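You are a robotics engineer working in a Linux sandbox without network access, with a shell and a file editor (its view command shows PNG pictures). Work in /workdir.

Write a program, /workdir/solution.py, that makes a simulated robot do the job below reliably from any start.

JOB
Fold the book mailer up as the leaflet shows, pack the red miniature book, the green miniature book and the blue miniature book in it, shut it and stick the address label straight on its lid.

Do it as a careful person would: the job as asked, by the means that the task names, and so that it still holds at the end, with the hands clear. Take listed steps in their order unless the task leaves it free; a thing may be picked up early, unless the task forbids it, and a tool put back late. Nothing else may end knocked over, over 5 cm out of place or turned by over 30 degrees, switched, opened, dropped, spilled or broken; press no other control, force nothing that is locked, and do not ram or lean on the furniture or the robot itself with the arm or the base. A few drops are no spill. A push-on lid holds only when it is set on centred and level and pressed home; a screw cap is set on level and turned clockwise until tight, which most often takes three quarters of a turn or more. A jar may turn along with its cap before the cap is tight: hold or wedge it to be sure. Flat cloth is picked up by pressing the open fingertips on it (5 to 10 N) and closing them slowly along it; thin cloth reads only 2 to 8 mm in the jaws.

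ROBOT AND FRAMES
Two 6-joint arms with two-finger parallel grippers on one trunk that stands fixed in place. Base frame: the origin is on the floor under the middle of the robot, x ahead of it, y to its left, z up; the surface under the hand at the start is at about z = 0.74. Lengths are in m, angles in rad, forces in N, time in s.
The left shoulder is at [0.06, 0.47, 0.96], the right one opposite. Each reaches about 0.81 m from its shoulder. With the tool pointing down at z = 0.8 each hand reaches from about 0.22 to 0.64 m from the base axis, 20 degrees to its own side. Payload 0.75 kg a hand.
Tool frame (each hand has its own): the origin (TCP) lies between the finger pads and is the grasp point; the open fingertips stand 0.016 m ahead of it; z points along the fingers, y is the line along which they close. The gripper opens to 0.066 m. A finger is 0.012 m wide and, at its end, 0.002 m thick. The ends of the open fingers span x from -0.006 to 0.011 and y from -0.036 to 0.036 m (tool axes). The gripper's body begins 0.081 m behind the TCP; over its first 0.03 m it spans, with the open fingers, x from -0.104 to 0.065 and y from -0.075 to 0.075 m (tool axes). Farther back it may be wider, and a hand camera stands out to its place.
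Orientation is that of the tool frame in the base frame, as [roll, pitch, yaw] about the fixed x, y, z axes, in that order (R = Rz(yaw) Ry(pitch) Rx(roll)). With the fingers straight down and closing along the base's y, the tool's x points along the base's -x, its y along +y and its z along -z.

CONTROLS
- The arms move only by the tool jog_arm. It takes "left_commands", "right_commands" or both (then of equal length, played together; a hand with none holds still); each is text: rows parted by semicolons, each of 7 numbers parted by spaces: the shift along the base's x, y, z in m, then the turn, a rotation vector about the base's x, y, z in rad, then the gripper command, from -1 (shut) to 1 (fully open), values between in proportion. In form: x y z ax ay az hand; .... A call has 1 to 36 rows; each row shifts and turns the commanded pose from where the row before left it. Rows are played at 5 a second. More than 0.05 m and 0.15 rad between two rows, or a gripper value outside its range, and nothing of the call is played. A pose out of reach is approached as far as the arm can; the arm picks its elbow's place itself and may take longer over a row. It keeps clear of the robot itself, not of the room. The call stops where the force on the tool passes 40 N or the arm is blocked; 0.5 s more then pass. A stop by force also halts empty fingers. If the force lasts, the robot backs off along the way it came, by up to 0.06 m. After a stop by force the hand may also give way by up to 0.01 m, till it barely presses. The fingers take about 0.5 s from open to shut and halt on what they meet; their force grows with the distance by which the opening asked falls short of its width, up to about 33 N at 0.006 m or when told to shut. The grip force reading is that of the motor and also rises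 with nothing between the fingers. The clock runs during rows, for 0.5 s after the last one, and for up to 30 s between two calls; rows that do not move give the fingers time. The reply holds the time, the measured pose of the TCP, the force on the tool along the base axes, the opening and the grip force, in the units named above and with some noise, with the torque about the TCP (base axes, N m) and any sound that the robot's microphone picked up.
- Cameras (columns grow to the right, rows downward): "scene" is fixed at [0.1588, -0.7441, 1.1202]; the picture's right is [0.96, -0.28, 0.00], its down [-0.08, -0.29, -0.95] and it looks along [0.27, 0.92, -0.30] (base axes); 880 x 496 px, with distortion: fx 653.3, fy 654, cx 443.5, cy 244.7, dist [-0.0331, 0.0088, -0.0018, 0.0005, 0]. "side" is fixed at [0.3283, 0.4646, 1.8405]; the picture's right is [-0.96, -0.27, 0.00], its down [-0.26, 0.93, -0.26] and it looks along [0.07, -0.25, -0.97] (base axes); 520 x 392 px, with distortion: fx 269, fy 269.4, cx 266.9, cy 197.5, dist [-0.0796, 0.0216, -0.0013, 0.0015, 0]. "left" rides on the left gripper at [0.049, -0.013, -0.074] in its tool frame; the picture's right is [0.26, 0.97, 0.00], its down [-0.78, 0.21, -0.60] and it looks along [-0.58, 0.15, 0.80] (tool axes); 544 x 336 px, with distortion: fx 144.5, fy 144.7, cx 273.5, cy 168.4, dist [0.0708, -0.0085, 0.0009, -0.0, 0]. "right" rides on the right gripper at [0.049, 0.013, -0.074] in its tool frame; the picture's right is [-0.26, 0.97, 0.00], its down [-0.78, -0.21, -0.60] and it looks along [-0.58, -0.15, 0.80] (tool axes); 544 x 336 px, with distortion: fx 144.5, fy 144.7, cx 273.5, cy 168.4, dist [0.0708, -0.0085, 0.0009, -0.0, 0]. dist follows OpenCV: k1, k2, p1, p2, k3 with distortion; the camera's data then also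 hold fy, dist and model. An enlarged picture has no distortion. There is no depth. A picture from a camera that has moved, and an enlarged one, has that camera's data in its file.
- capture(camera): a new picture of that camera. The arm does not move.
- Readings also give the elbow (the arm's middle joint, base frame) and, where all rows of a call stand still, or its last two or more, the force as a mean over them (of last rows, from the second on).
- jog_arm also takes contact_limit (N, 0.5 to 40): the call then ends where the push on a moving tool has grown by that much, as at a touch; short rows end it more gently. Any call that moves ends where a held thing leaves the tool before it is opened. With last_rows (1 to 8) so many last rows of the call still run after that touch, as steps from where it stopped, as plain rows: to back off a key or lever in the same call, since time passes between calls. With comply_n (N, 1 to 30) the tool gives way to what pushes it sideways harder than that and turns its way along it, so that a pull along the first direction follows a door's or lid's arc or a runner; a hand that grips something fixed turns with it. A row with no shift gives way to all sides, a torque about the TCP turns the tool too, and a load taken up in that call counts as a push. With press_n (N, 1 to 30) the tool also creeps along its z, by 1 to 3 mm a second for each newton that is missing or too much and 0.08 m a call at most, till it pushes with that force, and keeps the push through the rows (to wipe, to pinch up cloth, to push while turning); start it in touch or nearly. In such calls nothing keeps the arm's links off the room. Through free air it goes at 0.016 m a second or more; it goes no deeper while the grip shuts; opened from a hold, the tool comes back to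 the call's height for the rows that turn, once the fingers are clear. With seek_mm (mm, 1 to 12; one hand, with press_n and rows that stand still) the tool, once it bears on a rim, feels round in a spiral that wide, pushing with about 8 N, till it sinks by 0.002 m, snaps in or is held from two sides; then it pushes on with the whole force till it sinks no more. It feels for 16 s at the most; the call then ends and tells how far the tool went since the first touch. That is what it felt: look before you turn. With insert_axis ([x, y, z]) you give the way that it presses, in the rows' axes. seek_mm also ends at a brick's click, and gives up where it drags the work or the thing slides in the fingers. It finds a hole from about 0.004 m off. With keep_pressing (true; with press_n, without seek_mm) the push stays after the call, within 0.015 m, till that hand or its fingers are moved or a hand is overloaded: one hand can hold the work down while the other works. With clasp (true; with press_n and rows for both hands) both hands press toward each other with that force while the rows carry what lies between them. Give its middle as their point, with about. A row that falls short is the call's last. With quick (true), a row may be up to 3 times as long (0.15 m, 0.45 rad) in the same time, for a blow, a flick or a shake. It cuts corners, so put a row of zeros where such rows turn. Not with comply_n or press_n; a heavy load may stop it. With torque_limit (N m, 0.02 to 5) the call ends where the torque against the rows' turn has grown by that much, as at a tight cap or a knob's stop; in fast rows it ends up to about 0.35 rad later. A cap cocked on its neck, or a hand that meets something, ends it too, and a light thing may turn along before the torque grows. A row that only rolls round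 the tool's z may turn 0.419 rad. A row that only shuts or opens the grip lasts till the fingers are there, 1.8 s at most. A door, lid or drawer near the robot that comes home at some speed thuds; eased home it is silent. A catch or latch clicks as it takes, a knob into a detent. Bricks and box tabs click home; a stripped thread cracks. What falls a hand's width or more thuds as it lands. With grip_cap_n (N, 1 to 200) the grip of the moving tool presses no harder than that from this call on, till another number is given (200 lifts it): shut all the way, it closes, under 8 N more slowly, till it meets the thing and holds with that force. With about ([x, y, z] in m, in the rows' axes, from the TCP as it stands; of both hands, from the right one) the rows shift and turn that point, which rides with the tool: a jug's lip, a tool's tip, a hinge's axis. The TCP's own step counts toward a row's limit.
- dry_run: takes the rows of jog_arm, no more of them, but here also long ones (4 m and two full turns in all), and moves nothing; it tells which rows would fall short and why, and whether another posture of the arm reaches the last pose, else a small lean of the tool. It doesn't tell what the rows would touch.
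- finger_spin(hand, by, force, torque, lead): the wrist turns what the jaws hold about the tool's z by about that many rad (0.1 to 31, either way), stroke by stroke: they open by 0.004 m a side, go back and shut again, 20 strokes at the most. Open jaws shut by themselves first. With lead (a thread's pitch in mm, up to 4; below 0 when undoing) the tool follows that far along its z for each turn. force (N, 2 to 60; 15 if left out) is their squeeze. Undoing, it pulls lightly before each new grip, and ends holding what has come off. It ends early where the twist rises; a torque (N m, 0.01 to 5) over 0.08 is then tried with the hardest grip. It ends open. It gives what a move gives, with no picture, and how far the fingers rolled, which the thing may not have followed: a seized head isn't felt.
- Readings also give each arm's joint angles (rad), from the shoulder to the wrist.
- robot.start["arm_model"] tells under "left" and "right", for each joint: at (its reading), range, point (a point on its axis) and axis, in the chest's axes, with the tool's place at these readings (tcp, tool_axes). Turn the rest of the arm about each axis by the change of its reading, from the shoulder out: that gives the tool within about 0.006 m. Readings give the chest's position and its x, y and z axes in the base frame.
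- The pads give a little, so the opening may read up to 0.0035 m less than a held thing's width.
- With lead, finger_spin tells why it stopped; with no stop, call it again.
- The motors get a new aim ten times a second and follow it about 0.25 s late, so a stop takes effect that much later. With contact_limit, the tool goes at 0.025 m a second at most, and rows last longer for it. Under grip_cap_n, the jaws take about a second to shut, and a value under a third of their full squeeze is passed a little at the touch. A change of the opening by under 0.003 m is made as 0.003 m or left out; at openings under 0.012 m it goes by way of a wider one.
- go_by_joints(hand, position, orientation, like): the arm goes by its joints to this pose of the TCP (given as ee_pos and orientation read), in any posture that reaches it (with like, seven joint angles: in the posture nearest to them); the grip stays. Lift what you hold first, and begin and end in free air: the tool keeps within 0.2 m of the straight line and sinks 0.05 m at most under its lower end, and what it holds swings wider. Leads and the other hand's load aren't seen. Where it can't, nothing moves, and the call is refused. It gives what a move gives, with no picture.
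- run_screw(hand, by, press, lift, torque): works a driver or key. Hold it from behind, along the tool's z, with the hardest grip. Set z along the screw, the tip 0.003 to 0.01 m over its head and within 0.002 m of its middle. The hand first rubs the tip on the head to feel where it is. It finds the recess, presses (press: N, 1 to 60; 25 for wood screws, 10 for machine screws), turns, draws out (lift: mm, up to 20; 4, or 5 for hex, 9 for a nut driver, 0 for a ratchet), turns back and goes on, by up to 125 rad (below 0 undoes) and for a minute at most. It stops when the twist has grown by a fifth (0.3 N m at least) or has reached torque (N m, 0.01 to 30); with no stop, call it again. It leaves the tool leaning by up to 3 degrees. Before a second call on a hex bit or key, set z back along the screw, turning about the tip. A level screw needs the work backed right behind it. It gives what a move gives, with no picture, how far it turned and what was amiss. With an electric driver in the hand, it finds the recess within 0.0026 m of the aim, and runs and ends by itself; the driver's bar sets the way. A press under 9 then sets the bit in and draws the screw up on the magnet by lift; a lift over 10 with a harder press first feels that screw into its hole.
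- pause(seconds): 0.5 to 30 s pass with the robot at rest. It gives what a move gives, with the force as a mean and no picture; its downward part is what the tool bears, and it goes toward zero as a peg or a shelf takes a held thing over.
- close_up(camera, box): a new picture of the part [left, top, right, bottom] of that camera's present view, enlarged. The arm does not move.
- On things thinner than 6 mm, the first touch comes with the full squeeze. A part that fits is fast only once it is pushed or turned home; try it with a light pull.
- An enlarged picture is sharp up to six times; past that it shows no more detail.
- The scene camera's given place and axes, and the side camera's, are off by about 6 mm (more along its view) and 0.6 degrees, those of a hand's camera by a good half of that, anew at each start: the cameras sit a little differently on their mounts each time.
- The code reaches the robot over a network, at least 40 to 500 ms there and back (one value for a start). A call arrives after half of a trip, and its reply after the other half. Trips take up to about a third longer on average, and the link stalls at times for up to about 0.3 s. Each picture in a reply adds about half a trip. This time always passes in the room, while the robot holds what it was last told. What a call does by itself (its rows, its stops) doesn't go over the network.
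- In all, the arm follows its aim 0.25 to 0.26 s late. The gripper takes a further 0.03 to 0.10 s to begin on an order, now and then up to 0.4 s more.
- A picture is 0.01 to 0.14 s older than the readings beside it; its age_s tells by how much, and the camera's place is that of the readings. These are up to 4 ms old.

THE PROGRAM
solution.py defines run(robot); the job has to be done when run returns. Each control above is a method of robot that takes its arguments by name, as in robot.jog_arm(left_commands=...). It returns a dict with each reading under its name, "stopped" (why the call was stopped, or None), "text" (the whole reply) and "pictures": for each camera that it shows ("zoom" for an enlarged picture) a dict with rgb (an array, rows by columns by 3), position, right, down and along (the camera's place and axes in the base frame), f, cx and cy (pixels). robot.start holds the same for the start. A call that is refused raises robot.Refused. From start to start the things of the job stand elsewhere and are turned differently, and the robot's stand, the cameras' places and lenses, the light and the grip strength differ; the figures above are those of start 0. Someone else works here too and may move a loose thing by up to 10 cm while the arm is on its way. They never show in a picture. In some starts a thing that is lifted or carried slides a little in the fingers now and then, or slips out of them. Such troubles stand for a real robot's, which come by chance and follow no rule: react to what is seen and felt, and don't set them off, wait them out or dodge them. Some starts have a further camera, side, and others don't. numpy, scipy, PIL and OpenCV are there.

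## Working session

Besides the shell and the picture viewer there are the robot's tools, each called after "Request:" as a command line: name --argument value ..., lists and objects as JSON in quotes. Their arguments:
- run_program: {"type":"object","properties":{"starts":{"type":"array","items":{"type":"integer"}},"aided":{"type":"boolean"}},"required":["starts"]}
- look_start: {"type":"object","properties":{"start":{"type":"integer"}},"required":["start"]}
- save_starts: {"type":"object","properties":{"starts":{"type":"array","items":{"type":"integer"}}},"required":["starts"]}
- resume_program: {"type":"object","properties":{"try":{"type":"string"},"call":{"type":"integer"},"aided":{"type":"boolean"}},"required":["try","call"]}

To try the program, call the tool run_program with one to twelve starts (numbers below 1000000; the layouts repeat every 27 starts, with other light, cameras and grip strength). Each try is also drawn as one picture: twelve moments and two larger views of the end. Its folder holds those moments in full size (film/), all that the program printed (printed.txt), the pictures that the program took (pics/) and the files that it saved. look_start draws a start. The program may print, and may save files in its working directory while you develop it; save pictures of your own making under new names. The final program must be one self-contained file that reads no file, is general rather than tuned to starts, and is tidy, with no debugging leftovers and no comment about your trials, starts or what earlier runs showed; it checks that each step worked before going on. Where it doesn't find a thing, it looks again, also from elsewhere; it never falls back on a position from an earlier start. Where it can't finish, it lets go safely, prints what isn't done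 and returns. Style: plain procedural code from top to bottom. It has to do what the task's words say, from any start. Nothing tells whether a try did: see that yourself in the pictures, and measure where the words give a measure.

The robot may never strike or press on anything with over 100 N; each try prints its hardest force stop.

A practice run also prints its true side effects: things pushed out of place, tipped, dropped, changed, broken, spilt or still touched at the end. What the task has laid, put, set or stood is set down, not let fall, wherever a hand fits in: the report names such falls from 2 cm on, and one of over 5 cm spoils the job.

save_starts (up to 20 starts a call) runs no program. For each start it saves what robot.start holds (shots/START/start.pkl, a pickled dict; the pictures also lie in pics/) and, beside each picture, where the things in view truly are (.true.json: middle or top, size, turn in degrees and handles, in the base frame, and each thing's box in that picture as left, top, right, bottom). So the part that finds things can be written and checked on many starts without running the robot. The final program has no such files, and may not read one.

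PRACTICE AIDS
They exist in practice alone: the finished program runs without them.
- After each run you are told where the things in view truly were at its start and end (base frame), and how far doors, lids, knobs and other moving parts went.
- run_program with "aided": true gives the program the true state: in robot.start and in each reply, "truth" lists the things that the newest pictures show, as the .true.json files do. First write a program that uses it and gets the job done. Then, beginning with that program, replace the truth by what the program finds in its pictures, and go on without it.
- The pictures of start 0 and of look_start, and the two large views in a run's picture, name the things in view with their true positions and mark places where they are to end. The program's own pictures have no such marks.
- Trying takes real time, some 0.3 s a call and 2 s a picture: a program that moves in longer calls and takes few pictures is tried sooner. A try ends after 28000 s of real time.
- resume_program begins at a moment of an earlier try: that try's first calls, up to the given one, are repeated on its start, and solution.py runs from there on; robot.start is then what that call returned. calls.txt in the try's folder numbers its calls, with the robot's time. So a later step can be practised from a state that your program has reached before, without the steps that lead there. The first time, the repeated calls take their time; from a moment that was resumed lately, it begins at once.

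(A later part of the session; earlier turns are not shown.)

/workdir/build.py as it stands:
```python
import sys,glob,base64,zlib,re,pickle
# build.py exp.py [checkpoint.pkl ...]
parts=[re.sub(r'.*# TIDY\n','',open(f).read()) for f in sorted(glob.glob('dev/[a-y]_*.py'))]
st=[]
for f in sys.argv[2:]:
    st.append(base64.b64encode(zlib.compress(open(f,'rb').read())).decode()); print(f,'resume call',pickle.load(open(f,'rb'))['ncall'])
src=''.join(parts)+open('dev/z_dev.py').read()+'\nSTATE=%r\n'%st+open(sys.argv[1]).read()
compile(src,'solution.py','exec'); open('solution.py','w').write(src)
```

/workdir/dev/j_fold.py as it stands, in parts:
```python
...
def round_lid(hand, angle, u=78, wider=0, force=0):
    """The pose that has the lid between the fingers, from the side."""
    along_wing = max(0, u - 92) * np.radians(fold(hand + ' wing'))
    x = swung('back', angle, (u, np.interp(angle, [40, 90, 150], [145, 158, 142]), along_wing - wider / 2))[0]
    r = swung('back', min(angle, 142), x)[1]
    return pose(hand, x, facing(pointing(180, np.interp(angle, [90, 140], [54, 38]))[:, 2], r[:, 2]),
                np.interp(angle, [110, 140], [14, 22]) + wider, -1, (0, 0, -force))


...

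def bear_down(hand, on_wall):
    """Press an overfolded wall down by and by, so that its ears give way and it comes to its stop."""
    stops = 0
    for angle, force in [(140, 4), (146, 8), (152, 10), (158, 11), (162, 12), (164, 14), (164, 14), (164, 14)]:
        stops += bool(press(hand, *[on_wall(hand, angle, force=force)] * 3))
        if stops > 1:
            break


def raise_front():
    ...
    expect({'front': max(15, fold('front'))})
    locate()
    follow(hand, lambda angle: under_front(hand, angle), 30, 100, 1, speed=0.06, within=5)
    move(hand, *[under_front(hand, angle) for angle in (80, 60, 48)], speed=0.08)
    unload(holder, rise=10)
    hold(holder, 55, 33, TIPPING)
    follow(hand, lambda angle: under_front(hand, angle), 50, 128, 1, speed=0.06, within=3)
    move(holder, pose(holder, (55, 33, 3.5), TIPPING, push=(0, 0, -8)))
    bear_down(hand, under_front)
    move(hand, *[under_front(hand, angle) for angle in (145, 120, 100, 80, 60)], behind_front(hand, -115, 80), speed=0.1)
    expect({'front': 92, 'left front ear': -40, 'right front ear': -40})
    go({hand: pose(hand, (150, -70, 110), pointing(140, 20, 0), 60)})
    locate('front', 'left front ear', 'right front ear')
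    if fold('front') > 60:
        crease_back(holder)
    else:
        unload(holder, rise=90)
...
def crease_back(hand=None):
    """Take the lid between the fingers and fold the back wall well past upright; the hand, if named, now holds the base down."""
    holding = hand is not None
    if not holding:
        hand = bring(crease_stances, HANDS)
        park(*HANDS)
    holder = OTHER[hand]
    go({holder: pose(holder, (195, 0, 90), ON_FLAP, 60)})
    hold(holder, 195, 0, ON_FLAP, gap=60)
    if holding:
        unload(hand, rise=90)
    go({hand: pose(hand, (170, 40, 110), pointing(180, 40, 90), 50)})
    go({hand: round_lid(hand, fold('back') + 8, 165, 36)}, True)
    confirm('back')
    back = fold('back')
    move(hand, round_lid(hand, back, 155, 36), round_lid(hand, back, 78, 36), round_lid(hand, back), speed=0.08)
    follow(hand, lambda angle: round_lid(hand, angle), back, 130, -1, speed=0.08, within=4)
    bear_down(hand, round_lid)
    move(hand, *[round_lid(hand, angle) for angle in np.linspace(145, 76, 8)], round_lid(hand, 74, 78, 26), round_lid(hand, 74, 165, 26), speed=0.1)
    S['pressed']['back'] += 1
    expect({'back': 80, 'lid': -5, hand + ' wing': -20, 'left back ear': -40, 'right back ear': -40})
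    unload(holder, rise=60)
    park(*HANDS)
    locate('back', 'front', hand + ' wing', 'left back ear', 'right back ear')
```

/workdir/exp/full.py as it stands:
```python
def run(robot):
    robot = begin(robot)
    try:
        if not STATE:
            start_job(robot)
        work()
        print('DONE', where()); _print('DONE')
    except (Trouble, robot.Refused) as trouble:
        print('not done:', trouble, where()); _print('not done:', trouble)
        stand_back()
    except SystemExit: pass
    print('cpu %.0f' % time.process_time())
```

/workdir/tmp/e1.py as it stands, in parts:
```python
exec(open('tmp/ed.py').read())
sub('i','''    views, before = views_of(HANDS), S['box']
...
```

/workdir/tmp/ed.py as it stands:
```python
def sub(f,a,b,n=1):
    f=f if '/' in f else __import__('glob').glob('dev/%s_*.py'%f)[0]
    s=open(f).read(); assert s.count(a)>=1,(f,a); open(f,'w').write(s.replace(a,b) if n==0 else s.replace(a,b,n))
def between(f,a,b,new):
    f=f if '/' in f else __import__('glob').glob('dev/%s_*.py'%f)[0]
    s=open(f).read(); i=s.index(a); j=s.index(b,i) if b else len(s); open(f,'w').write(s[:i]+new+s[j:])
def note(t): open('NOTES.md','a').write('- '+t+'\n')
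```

Request:
run_program --starts '[152,136,154,156,63,158]' --aided true

```text
start 152: the program ran to its end; ended at 352 s after 216 calls; force stops 0; side effects: none; picture: runs/125_start152/film.png
truly, at the start (base frame, m): book mailer middle [0.374, 0.081, 0.741], turned -115.0 degrees; miniature book middle [0.492, 0.41, 0.76], turned -76.0 degrees; book mailer inside top [0.378, 0.079, 0.743], turned -115.0 degrees; miniature book middle [0.595, 0.441, 0.76], turned -73.0 degrees; miniature book middle [0.698, 0.473, 0.76], turned -70.0 degrees; address label middle [0.364, -0.325, 0.815], turned -111.0 degrees; book mailer right outer wall middle [0.318, -0.042, 0.741], turned to -0.0 degrees (shut 90.0, open 0.0); book mailer right back ear middle [0.397, -0.065, 0.741], turned to 0.0 degrees (shut 90.0, open 0.0); book mailer right wall top middle [0.303, -0.073, 0.741], turned to -0.0 degrees (shut 90.0, open 0.0); book mailer right inner wall middle [0.289, -0.104, 0.741], turned to -0.0 degrees (shut 90.0, open 0.0); book mailer right front ear middle [0.249, 0.004, 0.741], turned to -0.0 degrees (shut 90.0, open 0.0); book mailer back wall middle [0.45, 0.046, 0.741], turned to -0.0 degrees (shut 90.0, open 0.0); book mailer right lid wing middle [0.475, -0.092, 0.741], turned to 0.0 degrees (shut 90.0, open 0.0); book mailer front wall middle [0.299, 0.115, 0.741], turned to 0.0 degrees (shut 90.0, open 0.0); book mailer lid middle [0.523, 0.012, 0.741], turned to -0.0 degrees (shut 90.0, open 0.0); book mailer left front ear middle [0.351, 0.226, 0.741], turned to -0.0 degrees (shut 90.0, open 0.0)
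truly, at the end (base frame, m): book mailer middle [0.404, 0.061, 0.741], turned -85.0 degrees; miniature book middle [0.492, 0.41, 0.76], turned -76.0 degrees; book mailer inside top [0.408, 0.062, 0.743], turned -85.0 degrees; miniature book middle [0.595, 0.441, 0.76], turned -73.0 degrees; miniature book middle [0.698, 0.473, 0.76], turned -70.0 degrees; address label middle [0.364, -0.325, 0.815], turned -111.0 degrees; book mailer right lid wing middle [0.482, -0.047, 0.853], turned to -0.3 degrees (shut 90.0, open 0.0); book mailer left lid wing middle [0.468, 0.182, 0.852], turned to -20.9 degrees (shut 90.0, open 0.0); book mailer left inner wall middle [0.385, 0.264, 0.742], turned to -0.0 degrees (shut 90.0, open 0.0); book mailer left front ear middle [0.323, 0.173, 0.769], turned to -34.7 degrees (shut 90.0, open 0.0); book mailer right inner wall middle [0.424, -0.141, 0.742], turned to 0.4 degrees (shut 90.0, open 0.0); book mailer right front ear middle [0.346, -0.063, 0.769], turned to -36.2 degrees (shut 90.0, open 0.0); book mailer left wall top middle [0.388, 0.23, 0.742], turned to 0.1 degrees (shut 90.0, open 0.0); book mailer right wall top middle [0.42, -0.108, 0.742], turned to -0.4 degrees (shut 90.0, open 0.0); book mailer left back ear middle [0.46, 0.186, 0.77], turned to -33.0 degrees (shut 90.0, open 0.0); book mailer left outer wall middle [0.391, 0.196, 0.742], turned to 0.0 degrees (shut 90.0, open 0.0)
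truly, parts that move: book mailer right outer wall turns from 90 (shut) to 0 (open) degrees: -0 at the start, -0.1 to 2 on the way, 0 at the end; book mailer right back ear turns from 90 (shut) to 0 (open) degrees: 0 at the start, -62.3 to 0.1 on the way, -33 at the end; book mailer right wall top turns from 90 (shut) to 0 (open) degrees: -0 at the start, -0.4 to 0.1 on the way, -0.4 at the end; book mailer right inner wall turns from 90 (shut) to 0 (open) degrees: -0 at the start, -0 to 0.5 on the way, 0.4 at the end; book mailer right front ear turns from 90 (shut) to 0 (open) degrees: -0 at the start, -73.1 to -0 on the way, -36.2 at the end; book mailer back wall turns from 90 (shut) to 0 (open) degrees: -0 at the start, -0 to 89.7 on the way, 89.7 at the end; book mailer right lid wing turns from 90 (shut) to 0 (open) degrees: 0 at the start, -0.3 to 0.1 on the way, -0.3 at the end; book mailer front wall turns from 90 (shut) to 0 (open) degrees: 0 at the start, 0 to 159.7 on the way, 79.1 at the end

start 136: the program ran to its end; ended at 300 s after 186 calls; force stops 0; side effects: none; picture: runs/125_start136/film.png
truly, at the start (base frame, m): book mailer middle [0.299, 0.062, 0.741], turned -113.0 degrees; miniature book middle [0.384, 0.587, 0.76], turned -166.0 degrees; book mailer inside top [0.302, 0.06, 0.743], turned -113.0 degrees; miniature book middle [0.415, 0.484, 0.76], turned -163.0 degrees; miniature book middle [0.446, 0.38, 0.76], turned -160.0 degrees; address label middle [0.335, -0.321, 0.815], turned -54.0 degrees; book mailer back wall middle [0.375, 0.03, 0.741], turned to -0.0 degrees (shut 90.0, open 0.0); book mailer right outer wall middle [0.246, -0.063, 0.741], turned to -0.0 degrees (shut 90.0, open 0.0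); book mailer front wall middle [0.222, 0.094, 0.741], turned to 0.0 degrees (shut 90.0, open 0.0); book mailer right back ear middle [0.326, -0.083, 0.741], turned to 0.0 degrees (shut 90.0, open 0.0); book mailer right front ear middle [0.176, -0.019, 0.741], turned to -0.0 degrees (shut 90.0, open 0.0); book mailer right wall top middle [0.233, -0.095, 0.741], turned to -0.0 degrees (shut 90.0, open 0.0); book mailer right inner wall middle [0.219, -0.126, 0.741], turned to -0.0 degrees (shut 90.0, open 0.0); book mailer lid middle [0.45, -0.002, 0.741], turned to -0.0 degrees (shut 90.0, open 0.0); book mailer left outer wall middle [0.351, 0.186, 0.741], turned to -0.0 degrees (shut 90.0, open 0.0); book mailer right lid wing middle [0.405, -0.108, 0.741], turned to 0.0 degrees (shut 90.0, open 0.0)
truly, at the end (base frame, m): book mailer middle [0.407, 0.063, 0.741], turned -100.0 degrees; miniature book middle [0.384, 0.587, 0.76], turned -166.0 degrees; book mailer inside top [0.411, 0.062, 0.743], turned -100.0 degrees; miniature book middle [0.415, 0.484, 0.76], turned -163.0 degrees; miniature book middle [0.446, 0.38, 0.76], turned -160.0 degrees; address label middle [0.335, -0.321, 0.815], turned -54.0 degrees; book mailer right lid wing middle [0.466, -0.064, 0.851], turned to -18.2 degrees (shut 90.0, open 0.0); book mailer left lid wing middle [0.497, 0.163, 0.853], turned to 6.0 degrees (shut 90.0, open 0.0); book mailer right inner wall middle [0.371, -0.138, 0.742], turned to -0.0 degrees (shut 90.0, open 0.0); book mailer left inner wall middle [0.443, 0.263, 0.742], turned to 0.3 degrees (shut 90.0, open 0.0); book mailer left front ear middle [0.358, 0.191, 0.769], turned to -39.0 degrees (shut 90.0, open 0.0); book mailer right front ear middle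 [0.318, -0.041, 0.769], turned to -37.9 degrees (shut 90.0, open 0.0); book mailer right wall top middle [0.377, -0.105, 0.742], turned to 0.1 degrees (shut 90.0, open 0.0); book mailer left wall top middle [0.437, 0.23, 0.742], turned to -0.2 degrees (shut 90.0, open 0.0); book mailer right back ear middle [0.453, -0.067, 0.769], turned to -29.2 degrees (shut 90.0, open 0.0); book mailer right outer wall middle [0.383, -0.07, 0.742], turned to 0.0 degrees (shut 90.0, open 0.0)
truly, parts that move: book mailer back wall turns from 90 (shut) to 0 (open) degrees: -0 at the start, -0 to 87.6 on the way, 78.7 at the end; book mailer right outer wall turns from 90 (shut) to 0 (open) degrees: -0 at the start, -0.2 to 1 on the way, 0 at the end; book mailer front wall turns from 90 (shut) to 0 (open) degrees: 0 at the start, 0 to 160.7 on the way, 80.6 at the end; book mailer right back ear turns from 90 (shut) to 0 (open) degrees: 0 at the start, -57.7 to 0.1 on the way, -29.2 at the end; book mailer right front ear turns from 90 (shut) to 0 (open) degrees: -0 at the start, -76.4 to -0 on the way, -37.9 at the end; book mailer right wall top turns from 90 (shut) to 0 (open) degrees: -0 at the start, -0 to 0.2 on the way, 0.1 at the end; book mailer right inner wall turns from 90 (shut) to 0 (open) degrees: -0 at the start, -0 to -0 on the way, -0 at the end; book mailer lid turns from 90 (shut) to 0 (open) degrees: -0 at the start, -11.8 to 2.9 on the way, 0.1 at the end

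start 154: the program ran to its end; ended at 359 s after 189 calls; force stops 0; side effects: none; picture: runs/125_start154/film.png
truly, at the start (base frame, m): book mailer middle [0.349, 0.08, 0.741], turned -112.0 degrees; miniature book middle [0.409, 0.383, 0.76], turned -82.0 degrees; book mailer inside top [0.353, 0.078, 0.743], turned -112.0 degrees; miniature book middle [0.515, 0.405, 0.76], turned -79.0 degrees; miniature book middle [0.62, 0.426, 0.76], turned -76.0 degrees; address label middle [0.338, -0.321, 0.815], turned -102.0 degrees; book mailer right outer wall middle [0.298, -0.045, 0.741], turned to -0.0 degrees (shut 90.0, open 0.0); book mailer right front ear middle [0.227, -0.002, 0.741], turned to -0.0 degrees (shut 90.0, open 0.0); book mailer right wall top middle [0.284, -0.077, 0.741], turned to -0.0 degrees (shut 90.0, open 0.0); book mailer right inner wall middle [0.272, -0.109, 0.741], turned to -0.0 degrees (shut 90.0, open 0.0); book mailer left inner wall middle [0.426, 0.269, 0.741], turned to -0.0 degrees (shut 90.0, open 0.0); book board middle [0.515, 0.405, 0.746], turned -79.0 degrees; book mailer right back ear middle [0.378, -0.064, 0.741], turned to 0.0 degrees (shut 90.0, open 0.0); book mailer front wall middle [0.272, 0.111, 0.741], turned to 0.0 degrees (shut 90.0, open 0.0); book mailer left wall top middle [0.413, 0.237, 0.741], turned to -0.0 degrees (shut 90.0, open 0.0); book mailer left front ear middle [0.32, 0.224, 0.741], turned to -0.0 degrees (shut 90.0, open 0.0)
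truly, at the end (base frame, m): book mailer middle [0.407, 0.057, 0.742], turned -85.0 degrees; miniature book middle [0.408, 0.385, 0.76], turned -82.0 degrees; book mailer inside top [0.411, 0.057, 0.743], turned -85.0 degrees; miniature book middle [0.514, 0.406, 0.76], turned -79.0 degrees; miniature book middle [0.62, 0.426, 0.76], turned -76.0 degrees; address label middle [0.338, -0.321, 0.815], turned -102.0 degrees; book mailer left lid wing middle [0.478, 0.177, 0.851], turned to -18.7 degrees (shut 90.0, open 0.0); book mailer right lid wing middle [0.491, -0.051, 0.852], turned to -0.0 degrees (shut 90.0, open 0.0); book mailer left inner wall middle [0.389, 0.26, 0.742], turned to -0.1 degrees (shut 90.0, open 0.0); book mailer right inner wall middle [0.425, -0.146, 0.742], turned to 0.3 degrees (shut 90.0, open 0.0); book mailer right front ear middle [0.347, -0.067, 0.769], turned to -38.7 degrees (shut 90.0, open 0.0); book mailer left front ear middle [0.327, 0.168, 0.769], turned to -36.4 degrees (shut 90.0, open 0.0); book mailer left wall top middle [0.392, 0.226, 0.742], turned to 0.1 degrees (shut 90.0, open 0.0); book mailer right wall top middle [0.422, -0.112, 0.742], turned to -0.2 degrees (shut 90.0, open 0.0); book mailer left back ear middle [0.466, 0.181, 0.769], turned to -33.3 degrees (shut 90.0, open 0.0); book mailer left outer wall middle [0.395, 0.191, 0.742], turned to 0.0 degrees (shut 90.0, open 0.0)
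truly, parts that move: book mailer right outer wall turns from 90 (shut) to 0 (open) degrees: -0 at the start, -0.2 to 1.7 on the way, 0 at the end; book mailer right front ear turns from 90 (shut) to 0 (open) degrees: -0 at the start, -75 to -0 on the way, -38.7 at the end; book mailer right wall top turns from 90 (shut) to 0 (open) degrees: -0 at the start, -0.4 to 0.1 on the way, -0.2 at the end; book mailer right inner wall turns from 90 (shut) to 0 (open) degrees: -0 at the start, -0 to 0.5 on the way, 0.3 at the end; book mailer left inner wall turns from 90 (shut) to 0 (open) degrees: -0 at the start, -0.1 to -0 on the way, -0.1 at the end; book mailer right back ear turns from 90 (shut) to 0 (open) degrees: 0 at the start, -58.8 to 0.1 on the way, -33.2 at the end; book mailer front wall turns from 90 (shut) to 0 (open) degrees: 0 at the start, 0 to 160.2 on the way, 79.8 at the end; book mailer left wall top turns from 90 (shut) to 0 (open) degrees: -0 at the start, -0 to 0.1 on the way, 0.1 at the end

start 156: the program ran to its end; ended at 333 s after 218 calls; force stops 0; side effects: none; picture: runs/125_start156/film.png
truly, at the start (base frame, m): book mailer middle [0.383, 0.097, 0.741], turned -60.0 degrees; miniature book middle [0.587, 0.496, 0.76], turned 125.0 degrees; book mailer inside top [0.386, 0.099, 0.743], turned -60.0 degrees; miniature book middle [0.501, 0.431, 0.76], turned 128.0 degrees; miniature book middle [0.416, 0.365, 0.76], turned 131.0 degrees; address label middle [0.379, -0.344, 0.815], turned -55.0 degrees; book board middle [0.501, 0.431, 0.746], turned 128.0 degrees; book mailer left lid wing middle [0.467, 0.279, 0.741], turned to 0.0 degrees (shut 90.0, open 0.0); book mailer left back ear middle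 [0.392, 0.244, 0.741], turned to 0.0 degrees (shut 90.0, open 0.0); book mailer front wall middle [0.311, 0.056, 0.741], turned to 0.0 degrees (shut 90.0, open 0.0); book mailer right front ear middle [0.374, -0.05, 0.741], turned to -0.0 degrees (shut 90.0, open 0.0); book mailer left inner wall middle [0.281, 0.273, 0.741], turned to -0.0 degrees (shut 90.0, open 0.0); book mailer left wall top middle [0.298, 0.244, 0.741], turned to -0.0 degrees (shut 90.0, open 0.0); book mailer tuck flap middle [0.592, 0.218, 0.741], turned to -0.0 degrees (shut 90.0, open 0.0); book mailer lid middle [0.525, 0.179, 0.741], turned to -0.0 degrees (shut 90.0, open 0.0); book mailer left outer wall middle [0.315, 0.214, 0.741], turned to -0.0 degrees (shut 90.0, open 0.0)
truly, at the end (base frame, m): book mailer middle [0.408, 0.028, 0.741], turned -97.0 degrees; miniature book middle [0.587, 0.496, 0.76], turned 125.0 degrees; book mailer inside top [0.412, 0.028, 0.743], turned -97.0 degrees; miniature book middle [0.501, 0.431, 0.76], turned 128.0 degrees; miniature book middle [0.416, 0.365, 0.76], turned 131.0 degrees; address label middle [0.379, -0.344, 0.815], turned -55.0 degrees; book mailer right lid wing middle [0.47, -0.094, 0.852], turned to -19.2 degrees (shut 90.0, open 0.0); book mailer left lid wing middle [0.499, 0.131, 0.852], turned to -19.7 degrees (shut 90.0, open 0.0); book mailer right front ear middle [0.324, -0.08, 0.769], turned to -37.1 degrees (shut 90.0, open 0.0); book mailer right inner wall middle [0.382, -0.174, 0.741], turned to 0.3 degrees (shut 90.0, open 0.0); book mailer left inner wall middle [0.434, 0.23, 0.742], turned to 0.2 degrees (shut 90.0, open 0.0); book mailer left front ear middle [0.354, 0.154, 0.769], turned to -36.4 degrees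 (shut 90.0, open 0.0); book mailer right wall top middle [0.387, -0.14, 0.742], turned to -0.3 degrees (shut 90.0, open 0.0); book mailer left wall top middle [0.43, 0.197, 0.742], turned to -0.3 degrees (shut 90.0, open 0.0); book mailer right back ear middle [0.457, -0.1, 0.77], turned to -21.3 degrees (shut 90.0, open 0.0); book mailer left back ear middle [0.487, 0.14, 0.77], turned to -21.3 degrees (shut 90.0, open 0.0)
truly, parts that move: book mailer left lid wing turns from 90 (shut) to 0 (open) degrees: 0 at the start, -49.5 to 25.8 on the way, -19.7 at the end; book mailer left back ear turns from 90 (shut) to 0 (open) degrees: 0 at the start, -47.9 to 0 on the way, -21.3 at the end; book mailer front wall turns from 90 (shut) to 0 (open) degrees: 0 at the start, 0 to 159.6 on the way, 79.4 at the end; book mailer right front ear turns from 90 (shut) to 0 (open) degrees: -0 at the start, -72.7 to -0 on the way, -37.1 at the end; book mailer left inner wall turns from 90 (shut) to 0 (open) degrees: -0 at the start, -0 to 0.4 on the way, 0.2 at the end; book mailer left wall top turns from 90 (shut) to 0 (open) degrees: -0 at the start, -0.4 to 0.2 on the way, -0.3 at the end; book mailer tuck flap turns from 90 (shut) to 0 (open) degrees: -0 at the start, -0 to -0 on the way, 0 at the end; book mailer lid turns from 90 (shut) to 0 (open) degrees: -0 at the start, -6.7 to 2.7 on the way, -3.1 at the end

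start 63: the program ran to its end; ended at 322 s after 203 calls; force stops 0; side effects: none; picture: runs/125_start63/film.png
truly, at the start (base frame, m): book mailer middle [0.35, 0.075, 0.741], turned -123.0 degrees; miniature book middle [0.506, 0.328, 0.76], turned -40.0 degrees; book mailer inside top [0.353, 0.073, 0.743], turned -123.0 degrees; miniature book middle [0.571, 0.415, 0.76], turned -37.0 degrees; miniature book middle [0.636, 0.501, 0.76], turned -34.0 degrees; address label middle [0.396, -0.253, 0.815], turned -104.0 degrees; book mailer left inner wall middle [0.46, 0.247, 0.741], turned to -0.0 degrees (shut 90.0, open 0.0); book mailer left front ear middle [0.347, 0.222, 0.741], turned to -0.0 degrees (shut 90.0, open 0.0); book mailer right outer wall middle [0.278, -0.039, 0.741], turned to -0.0 degrees (shut 90.0, open 0.0); book mailer left wall top middle [0.441, 0.219, 0.741], turned to -0.0 degrees (shut 90.0, open 0.0); book mailer right wall top middle [0.259, -0.068, 0.741], turned to -0.0 degrees (shut 90.0, open 0.0); book mailer right back ear middle [0.353, -0.072, 0.741], turned to 0.0 degrees (shut 90.0, open 0.0); book mailer right front ear middle [0.215, 0.016, 0.741], turned to -0.0 degrees (shut 90.0, open 0.0); book mailer right inner wall middle [0.241, -0.097, 0.741], turned to -0.0 degrees (shut 90.0, open 0.0); book mailer left outer wall middle [0.423, 0.189, 0.741], turned to -0.0 degrees (shut 90.0, open 0.0); book board middle [0.571, 0.415, 0.746], turned -37.0 degrees
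truly, at the end (base frame, m): book mailer middle [0.427, 0.061, 0.742], turned -72.0 degrees; miniature book middle [0.506, 0.328, 0.76], turned -40.0 degrees; book mailer inside top [0.431, 0.062, 0.743], turned -72.0 degrees; miniature book middle [0.571, 0.415, 0.76], turned -37.0 degrees; miniature book middle [0.636, 0.501, 0.76], turned -34.0 degrees; address label middle [0.396, -0.253, 0.815], turned -104.0 degrees; book mailer left lid wing middle [0.472, 0.195, 0.85], turned to -21.0 degrees (shut 90.0, open 0.0); book mailer right lid wing middle [0.536, -0.025, 0.852], turned to -0.5 degrees (shut 90.0, open 0.0); book mailer right inner wall middle [0.491, -0.133, 0.742], turned to 0.2 degrees (shut 90.0, open 0.0); book mailer left inner wall middle [0.364, 0.254, 0.742], turned to -0.1 degrees (shut 90.0, open 0.0); book mailer right front ear middle [0.398, -0.073, 0.769], turned to -36.2 degrees (shut 90.0, open 0.0); label feeder middle [0.438, -0.264, 0.777], turned -104.0 degrees; book mailer left wall top middle [0.375, 0.222, 0.742], turned to 0.0 degrees (shut 90.0, open 0.0); book mailer right wall top middle [0.48, -0.101, 0.742], turned to 0.3 degrees (shut 90.0, open 0.0); book mailer left front ear middle [0.326, 0.153, 0.769], turned to -31.1 degrees (shut 90.0, open 0.0); book mailer left back ear middle [0.457, 0.195, 0.769], turned to -33.5 degrees (shut 90.0, open 0.0)
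truly, parts that move: book mailer left inner wall turns from 90 (shut) to 0 (open) degrees: -0 at the start, -0.1 to -0 on the way, -0.1 at the end; book mailer left front ear turns from 90 (shut) to 0 (open) degrees: -0 at the start, -75.7 to -0 on the way, -31.1 at the end; book mailer right outer wall turns from 90 (shut) to 0 (open) degrees: -0 at the start, -0.8 to 1 on the way, 0 at the end; book mailer left wall top turns from 90 (shut) to 0 (open) degrees: -0 at the start, -0 to 0.1 on the way, 0 at the end; book mailer right wall top turns from 90 (shut) to 0 (open) degrees: -0 at the start, -0.4 to 0.3 on the way, 0.3 at the end; book mailer right back ear turns from 90 (shut) to 0 (open) degrees: 0 at the start, -51.9 to 0.1 on the way, -33.4 at the end; book mailer right front ear turns from 90 (shut) to 0 (open) degrees: -0 at the start, -75.7 to -0 on the way, -36.2 at the end; book mailer right inner wall turns from 90 (shut) to 0 (open) degrees: -0 at the start, -0 to 0.4 on the way, 0.2 at the end

start 158: the program ran to its end; ended at 468 s after 233 calls; force stops 0; side effects: none; picture: runs/125_start158/film.png
truly, at the start (base frame, m): book mailer middle [0.298, 0.06, 0.741], turned -105.0 degrees; miniature book middle [0.476, 0.523, 0.76], turned -170.0 degrees; book mailer inside top [0.302, 0.058, 0.743], turned -105.0 degrees; miniature book middle [0.5, 0.418, 0.76], turned -167.0 degrees; miniature book middle [0.525, 0.313, 0.76], turned -164.0 degrees; address label middle [0.266, -0.337, 0.815], turned -81.0 degrees; book mailer right outer wall middle [0.262, -0.071, 0.741], turned to -0.0 degrees (shut 90.0, open 0.0); book mailer right back ear middle [0.344, -0.08, 0.741], turned to 0.0 degrees (shut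 90.0, open 0.0); book mailer back wall middle [0.378, 0.037, 0.741], turned to -0.0 degrees (shut 90.0, open 0.0); book mailer right wall top middle [0.253, -0.104, 0.741], turned to -0.0 degrees (shut 90.0, open 0.0); book mailer right front ear middle [0.187, -0.037, 0.741], turned to -0.0 degrees (shut 90.0, open 0.0); book mailer front wall middle [0.218, 0.082, 0.741], turned to 0.0 degrees (shut 90.0, open 0.0); book mailer right inner wall middle [0.244, -0.137, 0.741], turned to -0.0 degrees (shut 90.0, open 0.0); book mailer right lid wing middle [0.426, -0.095, 0.741], turned to 0.0 degrees (shut 90.0, open 0.0); book mailer lid middle [0.456, 0.016, 0.741], turned to -0.0 degrees (shut 90.0, open 0.0); book mailer left outer wall middle [0.334, 0.19, 0.741], turned to -0.0 degrees (shut 90.0, open 0.0)
truly, at the end (base frame, m): book mailer middle [0.397, 0.012, 0.741], turned -88.0 degrees; miniature book middle [0.476, 0.523, 0.76], turned -170.0 degrees; book mailer inside top [0.401, 0.012, 0.743], turned -88.0 degrees; miniature book middle [0.5, 0.418, 0.76], turned -167.0 degrees; miniature book middle [0.525, 0.313, 0.76], turned -164.0 degrees; address label middle [0.266, -0.337, 0.815], turned -81.0 degrees; book mailer left lid wing middle [0.473, 0.129, 0.851], turned to -18.8 degrees (shut 90.0, open 0.0); book mailer right lid wing middle [0.48, -0.099, 0.851], turned to -15.4 degrees (shut 90.0, open 0.0); book mailer right inner wall middle [0.404, -0.191, 0.742], turned to 0.5 degrees (shut 90.0, open 0.0); book mailer right front ear middle [0.33, -0.107, 0.769], turned to -40.1 degrees (shut 90.0, open 0.0); book mailer left inner wall middle [0.39, 0.216, 0.742], turned to 0.3 degrees (shut 90.0, open 0.0); book mailer left front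 ear middle [0.324, 0.128, 0.769], turned to -35.4 degrees (shut 90.0, open 0.0); book mailer right wall top middle [0.403, -0.158, 0.742], turned to -0.3 degrees (shut 90.0, open 0.0); book mailer left wall top middle [0.391, 0.182, 0.742], turned to -0.3 degrees (shut 90.0, open 0.0); book mailer left back ear middle [0.462, 0.133, 0.769], turned to -34.5 degrees (shut 90.0, open 0.0); book mailer right back ear middle [0.47, -0.104, 0.769], turned to -34.5 degrees (shut 90.0, open 0.0)
truly, parts that move: book mailer right outer wall turns from 90 (shut) to 0 (open) degrees: -0 at the start, -0.3 to 1.2 on the way, 0 at the end; book mailer right back ear turns from 90 (shut) to 0 (open) degrees: 0 at the start, -54.4 to 0 on the way, -34.5 at the end; book mailer back wall turns from 90 (shut) to 0 (open) degrees: -0 at the start, -0 to 88.7 on the way, 88.7 at the end; book mailer right wall top turns from 90 (shut) to 0 (open) degrees: -0 at the start, -0.4 to 0.1 on the way, -0.3 at the end; book mailer right front ear turns from 90 (shut) to 0 (open) degrees: -0 at the start, -76.6 to -0 on the way, -40.1 at the end; book mailer front wall turns from 90 (shut) to 0 (open) degrees: 0 at the start, 0 to 160.7 on the way, 79.8 at the end; book mailer right inner wall turns from 90 (shut) to 0 (open) degrees: -0 at the start, -0 to 0.5 on the way, 0.5 at the end; book mailer right lid wing turns from 90 (shut) to 0 (open) degrees: 0 at the start, -43.5 to 25.1 on the way, -15.4 at the end
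```

```bash
cd /workdir && for d in runs/125_start*; do echo $d; grep "crease_back m\|STOP\|again\|trouble\|trying" $d/out.txt | cut -c1-150; done
```

```text
runs/125_start136
    ~ 158 raise_front/crease_back m[2,-8,-2] n524 s0.73 B82 F81 RW-15 LBE-29 RBE-25 | e[0,0,0] 
again
    ~ 186 crease_back m[1,-6,-2] n506 s0.72 B80 F82 RW-16 LBE-33 RBE-28 | e[0,0,0] 
runs/125_start152
    ~ 163 raise_front/crease_back m[-2,-13,3] n481 s0.79 B76 F82 LW-16 LBE-24 RBE-18 | e[1,0,0] 
    ~ 190 crease_back m[0,-2,0] n503 s0.69 B84 F81 LW-17 LBE-34 RBE-31 | e[0,0,0] 
again
    ~ 216 crease_back m[0,-2,0] n532 s0.73 B84 F80 LW-16 LBE-40 RBE-37 | e[1,0,0] LBE=-33(-7)
runs/125_start154
    ~ 160 raise_front/crease_back m[-1,-11,2] n504 s0.70 B82 F82 LW-15 LBE-29 RBE-29 | e[0,0,0] 
again
    ~ 189 crease_back m[-1,-6,1] n493 s0.72 B80 F82 LW-19 LBE-36 RBE-36 | e[0,0,0] 
runs/125_start156
    ~ 188 raise_front/crease_back m[3,-11,-3] n486 s0.76 B79 F82 RW-14 LBE-23 RBE-21 | e[0,0,0] 
again
    ~ 218 crease_back m[-1,-1,0] n492 s0.78 B82 F81 LW-13 LBE-22 RBE-20 | e[0,0,0] LW=-20(+7)
runs/125_start158
    ~ 161 raise_front/crease_back m[3,-10,-3] n513 s0.76 B81 F83 RW-15 LBE-19 RBE-20 | e[1,0,0] 
    ~ 207 crease_back m[0,-4,1] n558 s0.80 B82 F82 LW-18 LBE-31 RBE-28 | e[1,0,0] 
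again
    ~ 233 crease_back m[0,-5,1] n551 s0.79 B81 F82 LW-19 LBE-38 RBE-35 | e[1,0,0] 
runs/125_start63
    ~ 172 raise_front/crease_back m[-1,-9,2] n543 s0.78 B81 F82 LW-14 LBE-25 RBE-30 | e[0,0,0] 
again
    ~ 203 crease_back m[-3,-11,3] n534 s0.77 B79 F82 LW-16 LBE-35 RBE-35 | e[0,0,0] 
```

```bash
cd /workdir && python3 - <<'E'
exec(open('tmp/ed.py').read())
sub('j',"[145, 158, 142]","[145, 158, 140]")
sub('j','''def bear_down(hand, on_wall):
    """Press an overfolded wall down by and by, so that its ears give way and it comes to its stop."""''','''def bear_down(hand, on_wall, last_forces):
    """Press an overfolded wall down by and by, so that its ears give way and it comes to its stop."""''')
sub('j',"(162, 12), (164, 14), (164, 14), (164, 14)]:","(162, 12)] + [(164, force) for force in last_forces]:")
sub('j',"bear_down(hand, under_front)","bear_down(hand, under_front, (14, 14, 14))")
sub('j',"bear_down(hand, round_lid)","bear_down(hand, round_lid, (14, 14, 15, 16, 17, 18, 18))")
note("run125: fork farther out -> no jams, re-crease catches lid; added longer bear_down for back")
E
python3 build.py exp/full.py && python3 mock.py 3 | tail -3
```

```text
DONE
cpu 42
time 839.5999999999993
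```

Request:
run_program --starts '[152,162,163,164,165,166,167,168,169,170,171,172]' --aided false

```text
start 152: the program ran to its end; ended at 1061 s after 648 calls; force stops 0; side effects: none; picture: runs/126_start152/film.png
truly, at the start (base frame, m): book mailer middle [0.374, 0.081, 0.741], turned -115.0 degrees; miniature book middle [0.492, 0.41, 0.76], turned -76.0 degrees; book mailer inside top [0.378, 0.079, 0.743], turned -115.0 degrees; miniature book middle [0.595, 0.441, 0.76], turned -73.0 degrees; miniature book middle [0.698, 0.473, 0.76], turned -70.0 degrees; address label middle [0.364, -0.325, 0.815], turned -111.0 degrees; book mailer right outer wall middle [0.318, -0.042, 0.741], turned to -0.0 degrees (shut 90.0, open 0.0); book mailer right back ear middle [0.397, -0.065, 0.741], turned to 0.0 degrees (shut 90.0, open 0.0); book mailer right wall top middle [0.303, -0.073, 0.741], turned to -0.0 degrees (shut 90.0, open 0.0); book mailer right inner wall middle [0.289, -0.104, 0.741], turned to -0.0 degrees (shut 90.0, open 0.0); book mailer right front ear middle [0.249, 0.004, 0.741], turned to -0.0 degrees (shut 90.0, open 0.0); book mailer back wall middle [0.45, 0.046, 0.741], turned to -0.0 degrees (shut 90.0, open 0.0); book mailer right lid wing middle [0.475, -0.092, 0.741], turned to 0.0 degrees (shut 90.0, open 0.0); book mailer front wall middle [0.299, 0.115, 0.741], turned to 0.0 degrees (shut 90.0, open 0.0); book mailer lid middle [0.523, 0.012, 0.741], turned to -0.0 degrees (shut 90.0, open 0.0); book mailer left front ear middle [0.351, 0.226, 0.741], turned to -0.0 degrees (shut 90.0, open 0.0)
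truly, at the end (base frame, m): book mailer middle [0.377, 0.085, 0.741], turned -94.0 degrees; miniature book middle [0.374, 0.027, 0.751], turned 86.0 degrees; book mailer inside top [0.381, 0.085, 0.743], turned -94.0 degrees; miniature book middle [0.386, 0.136, 0.751], turned -94.0 degrees; miniature book middle [0.381, 0.081, 0.751], turned -95.0 degrees; address label middle [0.374, 0.08, 0.804], turned -94.0 degrees; book mailer right wall top middle [0.37, -0.015, 0.804], turned to 94.5 degrees (shut 90.0, open 0.0); book mailer left wall top middle [0.384, 0.185, 0.804], turned to 92.3 degrees (shut 90.0, open 0.0); book mailer right outer wall middle [0.37, -0.018, 0.773], turned to 89.6 degrees (shut 90.0, open 0.0); book mailer right lid wing middle [0.372, -0.007, 0.779], turned to 89.1 degrees (shut 90.0, open 0.0); book mailer right front ear middle [0.341, -0.013, 0.772], turned to 89.6 degrees (shut 90.0, open 0.0); book mailer right inner wall middle [0.37, -0.011, 0.773], turned to 84.9 degrees (shut 90.0, open 0.0); book mailer left outer wall middle [0.385, 0.188, 0.773], turned to 89.6 degrees (shut 90.0, open 0.0); book mailer left lid wing middle [0.385, 0.177, 0.779], turned to 89.4 degrees (shut 90.0, open 0.0); book mailer left front ear middle [0.355, 0.187, 0.772], turned to 89.4 degrees (shut 90.0, open 0.0); book mailer right back ear middle [0.398, -0.017, 0.771], turned to 89.9 degrees (shut 90.0, open 0.0)
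truly, parts that move: book mailer right outer wall turns from 90 (shut) to 0 (open) degrees: -0 at the start, -0.8 to 90.5 on the way, 89.6 at the end; book mailer right back ear turns from 90 (shut) to 0 (open) degrees: 0 at the start, -59 to 172 on the way, 89.9 at the end; book mailer right wall top turns from 90 (shut) to 0 (open) degrees: -0 at the start, -0.3 to 98.9 on the way, 94.5 at the end; book mailer right inner wall turns from 90 (shut) to 0 (open) degrees: -0 at the start, -0 to 110.7 on the way, 84.9 at the end; book mailer right front ear turns from 90 (shut) to 0 (open) degrees: -0 at the start, -74.1 to 172 on the way, 89.6 at the end; book mailer back wall turns from 90 (shut) to 0 (open) degrees: -0 at the start, -0 to 120.8 on the way, 91.2 at the end; book mailer right lid wing turns from 90 (shut) to 0 (open) degrees: 0 at the start, -15.3 to 172 on the way, 89.1 at the end; book mailer front wall turns from 90 (shut) to 0 (open) degrees: 0 at the start, 0 to 160 on the way, 89.2 at the end
DONE

start 162: the program ran to its end; ended at 1104 s after 630 calls; force stops 0; side effects: none; picture: runs/126_start162/film.png
truly, at the start (base frame, m): book mailer middle [0.327, 0.038, 0.741], turned -117.0 degrees; miniature book middle [0.472, 0.386, 0.76], turned 3.0 degrees; book mailer inside top [0.33, 0.036, 0.743], turned -117.0 degrees; miniature book middle [0.462, 0.494, 0.76], turned 6.0 degrees; miniature book middle [0.452, 0.601, 0.76], turned 9.0 degrees; address label middle [0.397, -0.266, 0.815], turned -104.0 degrees; book mailer front wall middle [0.253, 0.075, 0.741], turned to 0.0 degrees (shut 90.0, open 0.0); book mailer right front ear middle [0.199, -0.035, 0.741], turned to -0.0 degrees (shut 90.0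, open 0.0); book mailer right outer wall middle [0.266, -0.083, 0.741], turned to -0.0 degrees (shut 90.0, open 0.0); book mailer back wall middle [0.401, 0.001, 0.741], turned to -0.0 degrees (shut 90.0, open 0.0); book mailer right wall top middle [0.25, -0.114, 0.741], turned to -0.0 degrees (shut 90.0, open 0.0); book mailer right back ear middle [0.344, -0.108, 0.741], turned to 0.0 degrees (shut 90.0, open 0.0); book mailer left front ear middle [0.309, 0.184, 0.741], turned to -0.0 degrees (shut 90.0, open 0.0); book mailer left outer wall middle [0.387, 0.159, 0.741], turned to -0.0 degrees (shut 90.0, open 0.0); book mailer right inner wall middle [0.235, -0.144, 0.741], turned to -0.0 degrees (shut 90.0, open 0.0); book mailer left back ear middle [0.454, 0.111, 0.741], turned to 0.0 degrees (shut 90.0, open 0.0)
truly, at the end (base frame, m): book mailer middle [0.359, 0.094, 0.741], turned -91.0 degrees; miniature book middle [0.361, 0.034, 0.751], turned -94.0 degrees; miniature book middle [0.367, 0.143, 0.751], turned -95.0 degrees; miniature book middle [0.36, 0.089, 0.751], turned -94.0 degrees; address label middle [0.355, 0.088, 0.804], turned -93.0 degrees; book mailer right wall top middle [0.357, -0.006, 0.804], turned to 94.7 degrees (shut 90.0, open 0.0); book mailer left wall top middle [0.361, 0.194, 0.804], turned to 93.9 degrees (shut 90.0, open 0.0); book mailer right outer wall middle [0.357, -0.01, 0.773], turned to 89.6 degrees (shut 90.0, open 0.0); book mailer right front ear middle [0.327, -0.006, 0.772], turned to 89.5 degrees (shut 90.0, open 0.0); book mailer right lid wing middle [0.358, 0.002, 0.779], turned to 89.0 degrees (shut 90.0, open 0.0); book mailer right inner wall middle [0.357, -0.002, 0.773], turned to 84.6 degrees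 (shut 90.0, open 0.0); book mailer left outer wall middle [0.361, 0.197, 0.773], turned to 89.6 degrees (shut 90.0, open 0.0); book mailer left lid wing middle [0.362, 0.186, 0.779], turned to 90.4 degrees (shut 90.0, open 0.0); book mailer left front ear middle [0.332, 0.195, 0.772], turned to 89.5 degrees (shut 90.0, open 0.0); book mailer right back ear middle [0.385, -0.007, 0.771], turned to 89.6 degrees (shut 90.0, open 0.0); book mailer left inner wall middle [0.361, 0.19, 0.773], turned to 85.4 degrees (shut 90.0, open 0.0)
truly, parts that move: book mailer front wall turns from 90 (shut) to 0 (open) degrees: 0 at the start, 0 to 160.7 on the way, 89.2 at the end; book mailer right front ear turns from 90 (shut) to 0 (open) degrees: -0 at the start, -76.4 to 172 on the way, 89.5 at the end; book mailer right outer wall turns from 90 (shut) to 0 (open) degrees: -0 at the start, -0 to 90.5 on the way, 89.6 at the end; book mailer back wall turns from 90 (shut) to 0 (open) degrees: -0 at the start, -0 to 92.7 on the way, 91.2 at the end; book mailer right wall top turns from 90 (shut) to 0 (open) degrees: -0 at the start, -0.5 to 98.9 on the way, 94.7 at the end; book mailer right back ear turns from 90 (shut) to 0 (open) degrees: 0 at the start, -66.6 to 172 on the way, 89.6 at the end; book mailer left front ear turns from 90 (shut) to 0 (open) degrees: -0 at the start, -76.4 to 172 on the way, 89.5 at the end; book mailer left outer wall turns from 90 (shut) to 0 (open) degrees: -0 at the start, -0.2 to 90.5 on the way, 89.6 at the end
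DONE

start 163: the program ran to its end; ended at 1100 s after 631 calls; force stops 0; side effects: none; picture: runs/126_start163/film.png
truly, at the start (base frame, m): book mailer middle [0.299, 0.062, 0.741], turned -113.0 degrees; miniature book middle [0.384, 0.587, 0.76], turned -166.0 degrees; book mailer inside top [0.302, 0.06, 0.743], turned -113.0 degrees; miniature book middle [0.415, 0.484, 0.76], turned -163.0 degrees; miniature book middle [0.446, 0.38, 0.76], turned -160.0 degrees; address label middle [0.335, -0.321, 0.815], turned -54.0 degrees; book mailer right outer wall middle [0.246, -0.063, 0.741], turned to -0.0 degrees (shut 90.0, open 0.0); book mailer back wall middle [0.375, 0.03, 0.741], turned to -0.0 degrees (shut 90.0, open 0.0); book mailer right back ear middle [0.326, -0.083, 0.741], turned to 0.0 degrees (shut 90.0, open 0.0); book mailer front wall middle [0.222, 0.094, 0.741], turned to 0.0 degrees (shut 90.0, open 0.0); book mailer right front ear middle [0.176, -0.019, 0.741], turned to -0.0 degrees (shut 90.0, open 0.0); book mailer right wall top middle [0.233, -0.095, 0.741], turned to -0.0 degrees (shut 90.0, open 0.0); book mailer left inner wall middle [0.378, 0.25, 0.741], turned to -0.0 degrees (shut 90.0, open 0.0); book mailer left wall top middle [0.365, 0.218, 0.741], turned to -0.0 degrees (shut 90.0, open 0.0); book board middle [0.415, 0.484, 0.746], turned -163.0 degrees; book mailer right inner wall middle [0.219, -0.126, 0.741], turned to -0.0 degrees (shut 90.0, open 0.0)
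truly, at the end (base frame, m): book mailer middle [0.366, 0.095, 0.741], turned -90.0 degrees; miniature book middle [0.369, 0.037, 0.751], turned 88.0 degrees; book mailer inside top [0.37, 0.095, 0.743], turned -90.0 degrees; miniature book middle [0.374, 0.147, 0.751], turned 85.0 degrees; miniature book middle [0.369, 0.092, 0.751], turned 87.0 degrees; address label middle [0.363, 0.089, 0.804], turned -91.0 degrees; book mailer right wall top middle [0.365, -0.005, 0.804], turned to 91.2 degrees (shut 90.0, open 0.0); book mailer left wall top middle [0.367, 0.195, 0.805], turned to 84.5 degrees (shut 90.0, open 0.0); book mailer right outer wall middle [0.365, -0.008, 0.773], turned to 89.6 degrees (shut 90.0, open 0.0); book mailer right lid wing middle [0.367, 0.003, 0.779], turned to 89.7 degrees (shut 90.0, open 0.0); book mailer right front ear middle [0.336, -0.005, 0.772], turned to 89.5 degrees (shut 90.0, open 0.0); book mailer left outer wall middle [0.367, 0.199, 0.773], turned to 89.6 degrees (shut 90.0, open 0.0); book mailer right inner wall middle [0.365, -0.001, 0.774], turned to 88.1 degrees (shut 90.0, open 0.0); book mailer left lid wing middle [0.368, 0.187, 0.779], turned to 89.1 degrees (shut 90.0, open 0.0); book mailer left front ear middle [0.337, 0.195, 0.772], turned to 89.6 degrees (shut 90.0, open 0.0); book mailer left inner wall middle [0.367, 0.191, 0.775], turned to 94.8 degrees (shut 90.0, open 0.0)
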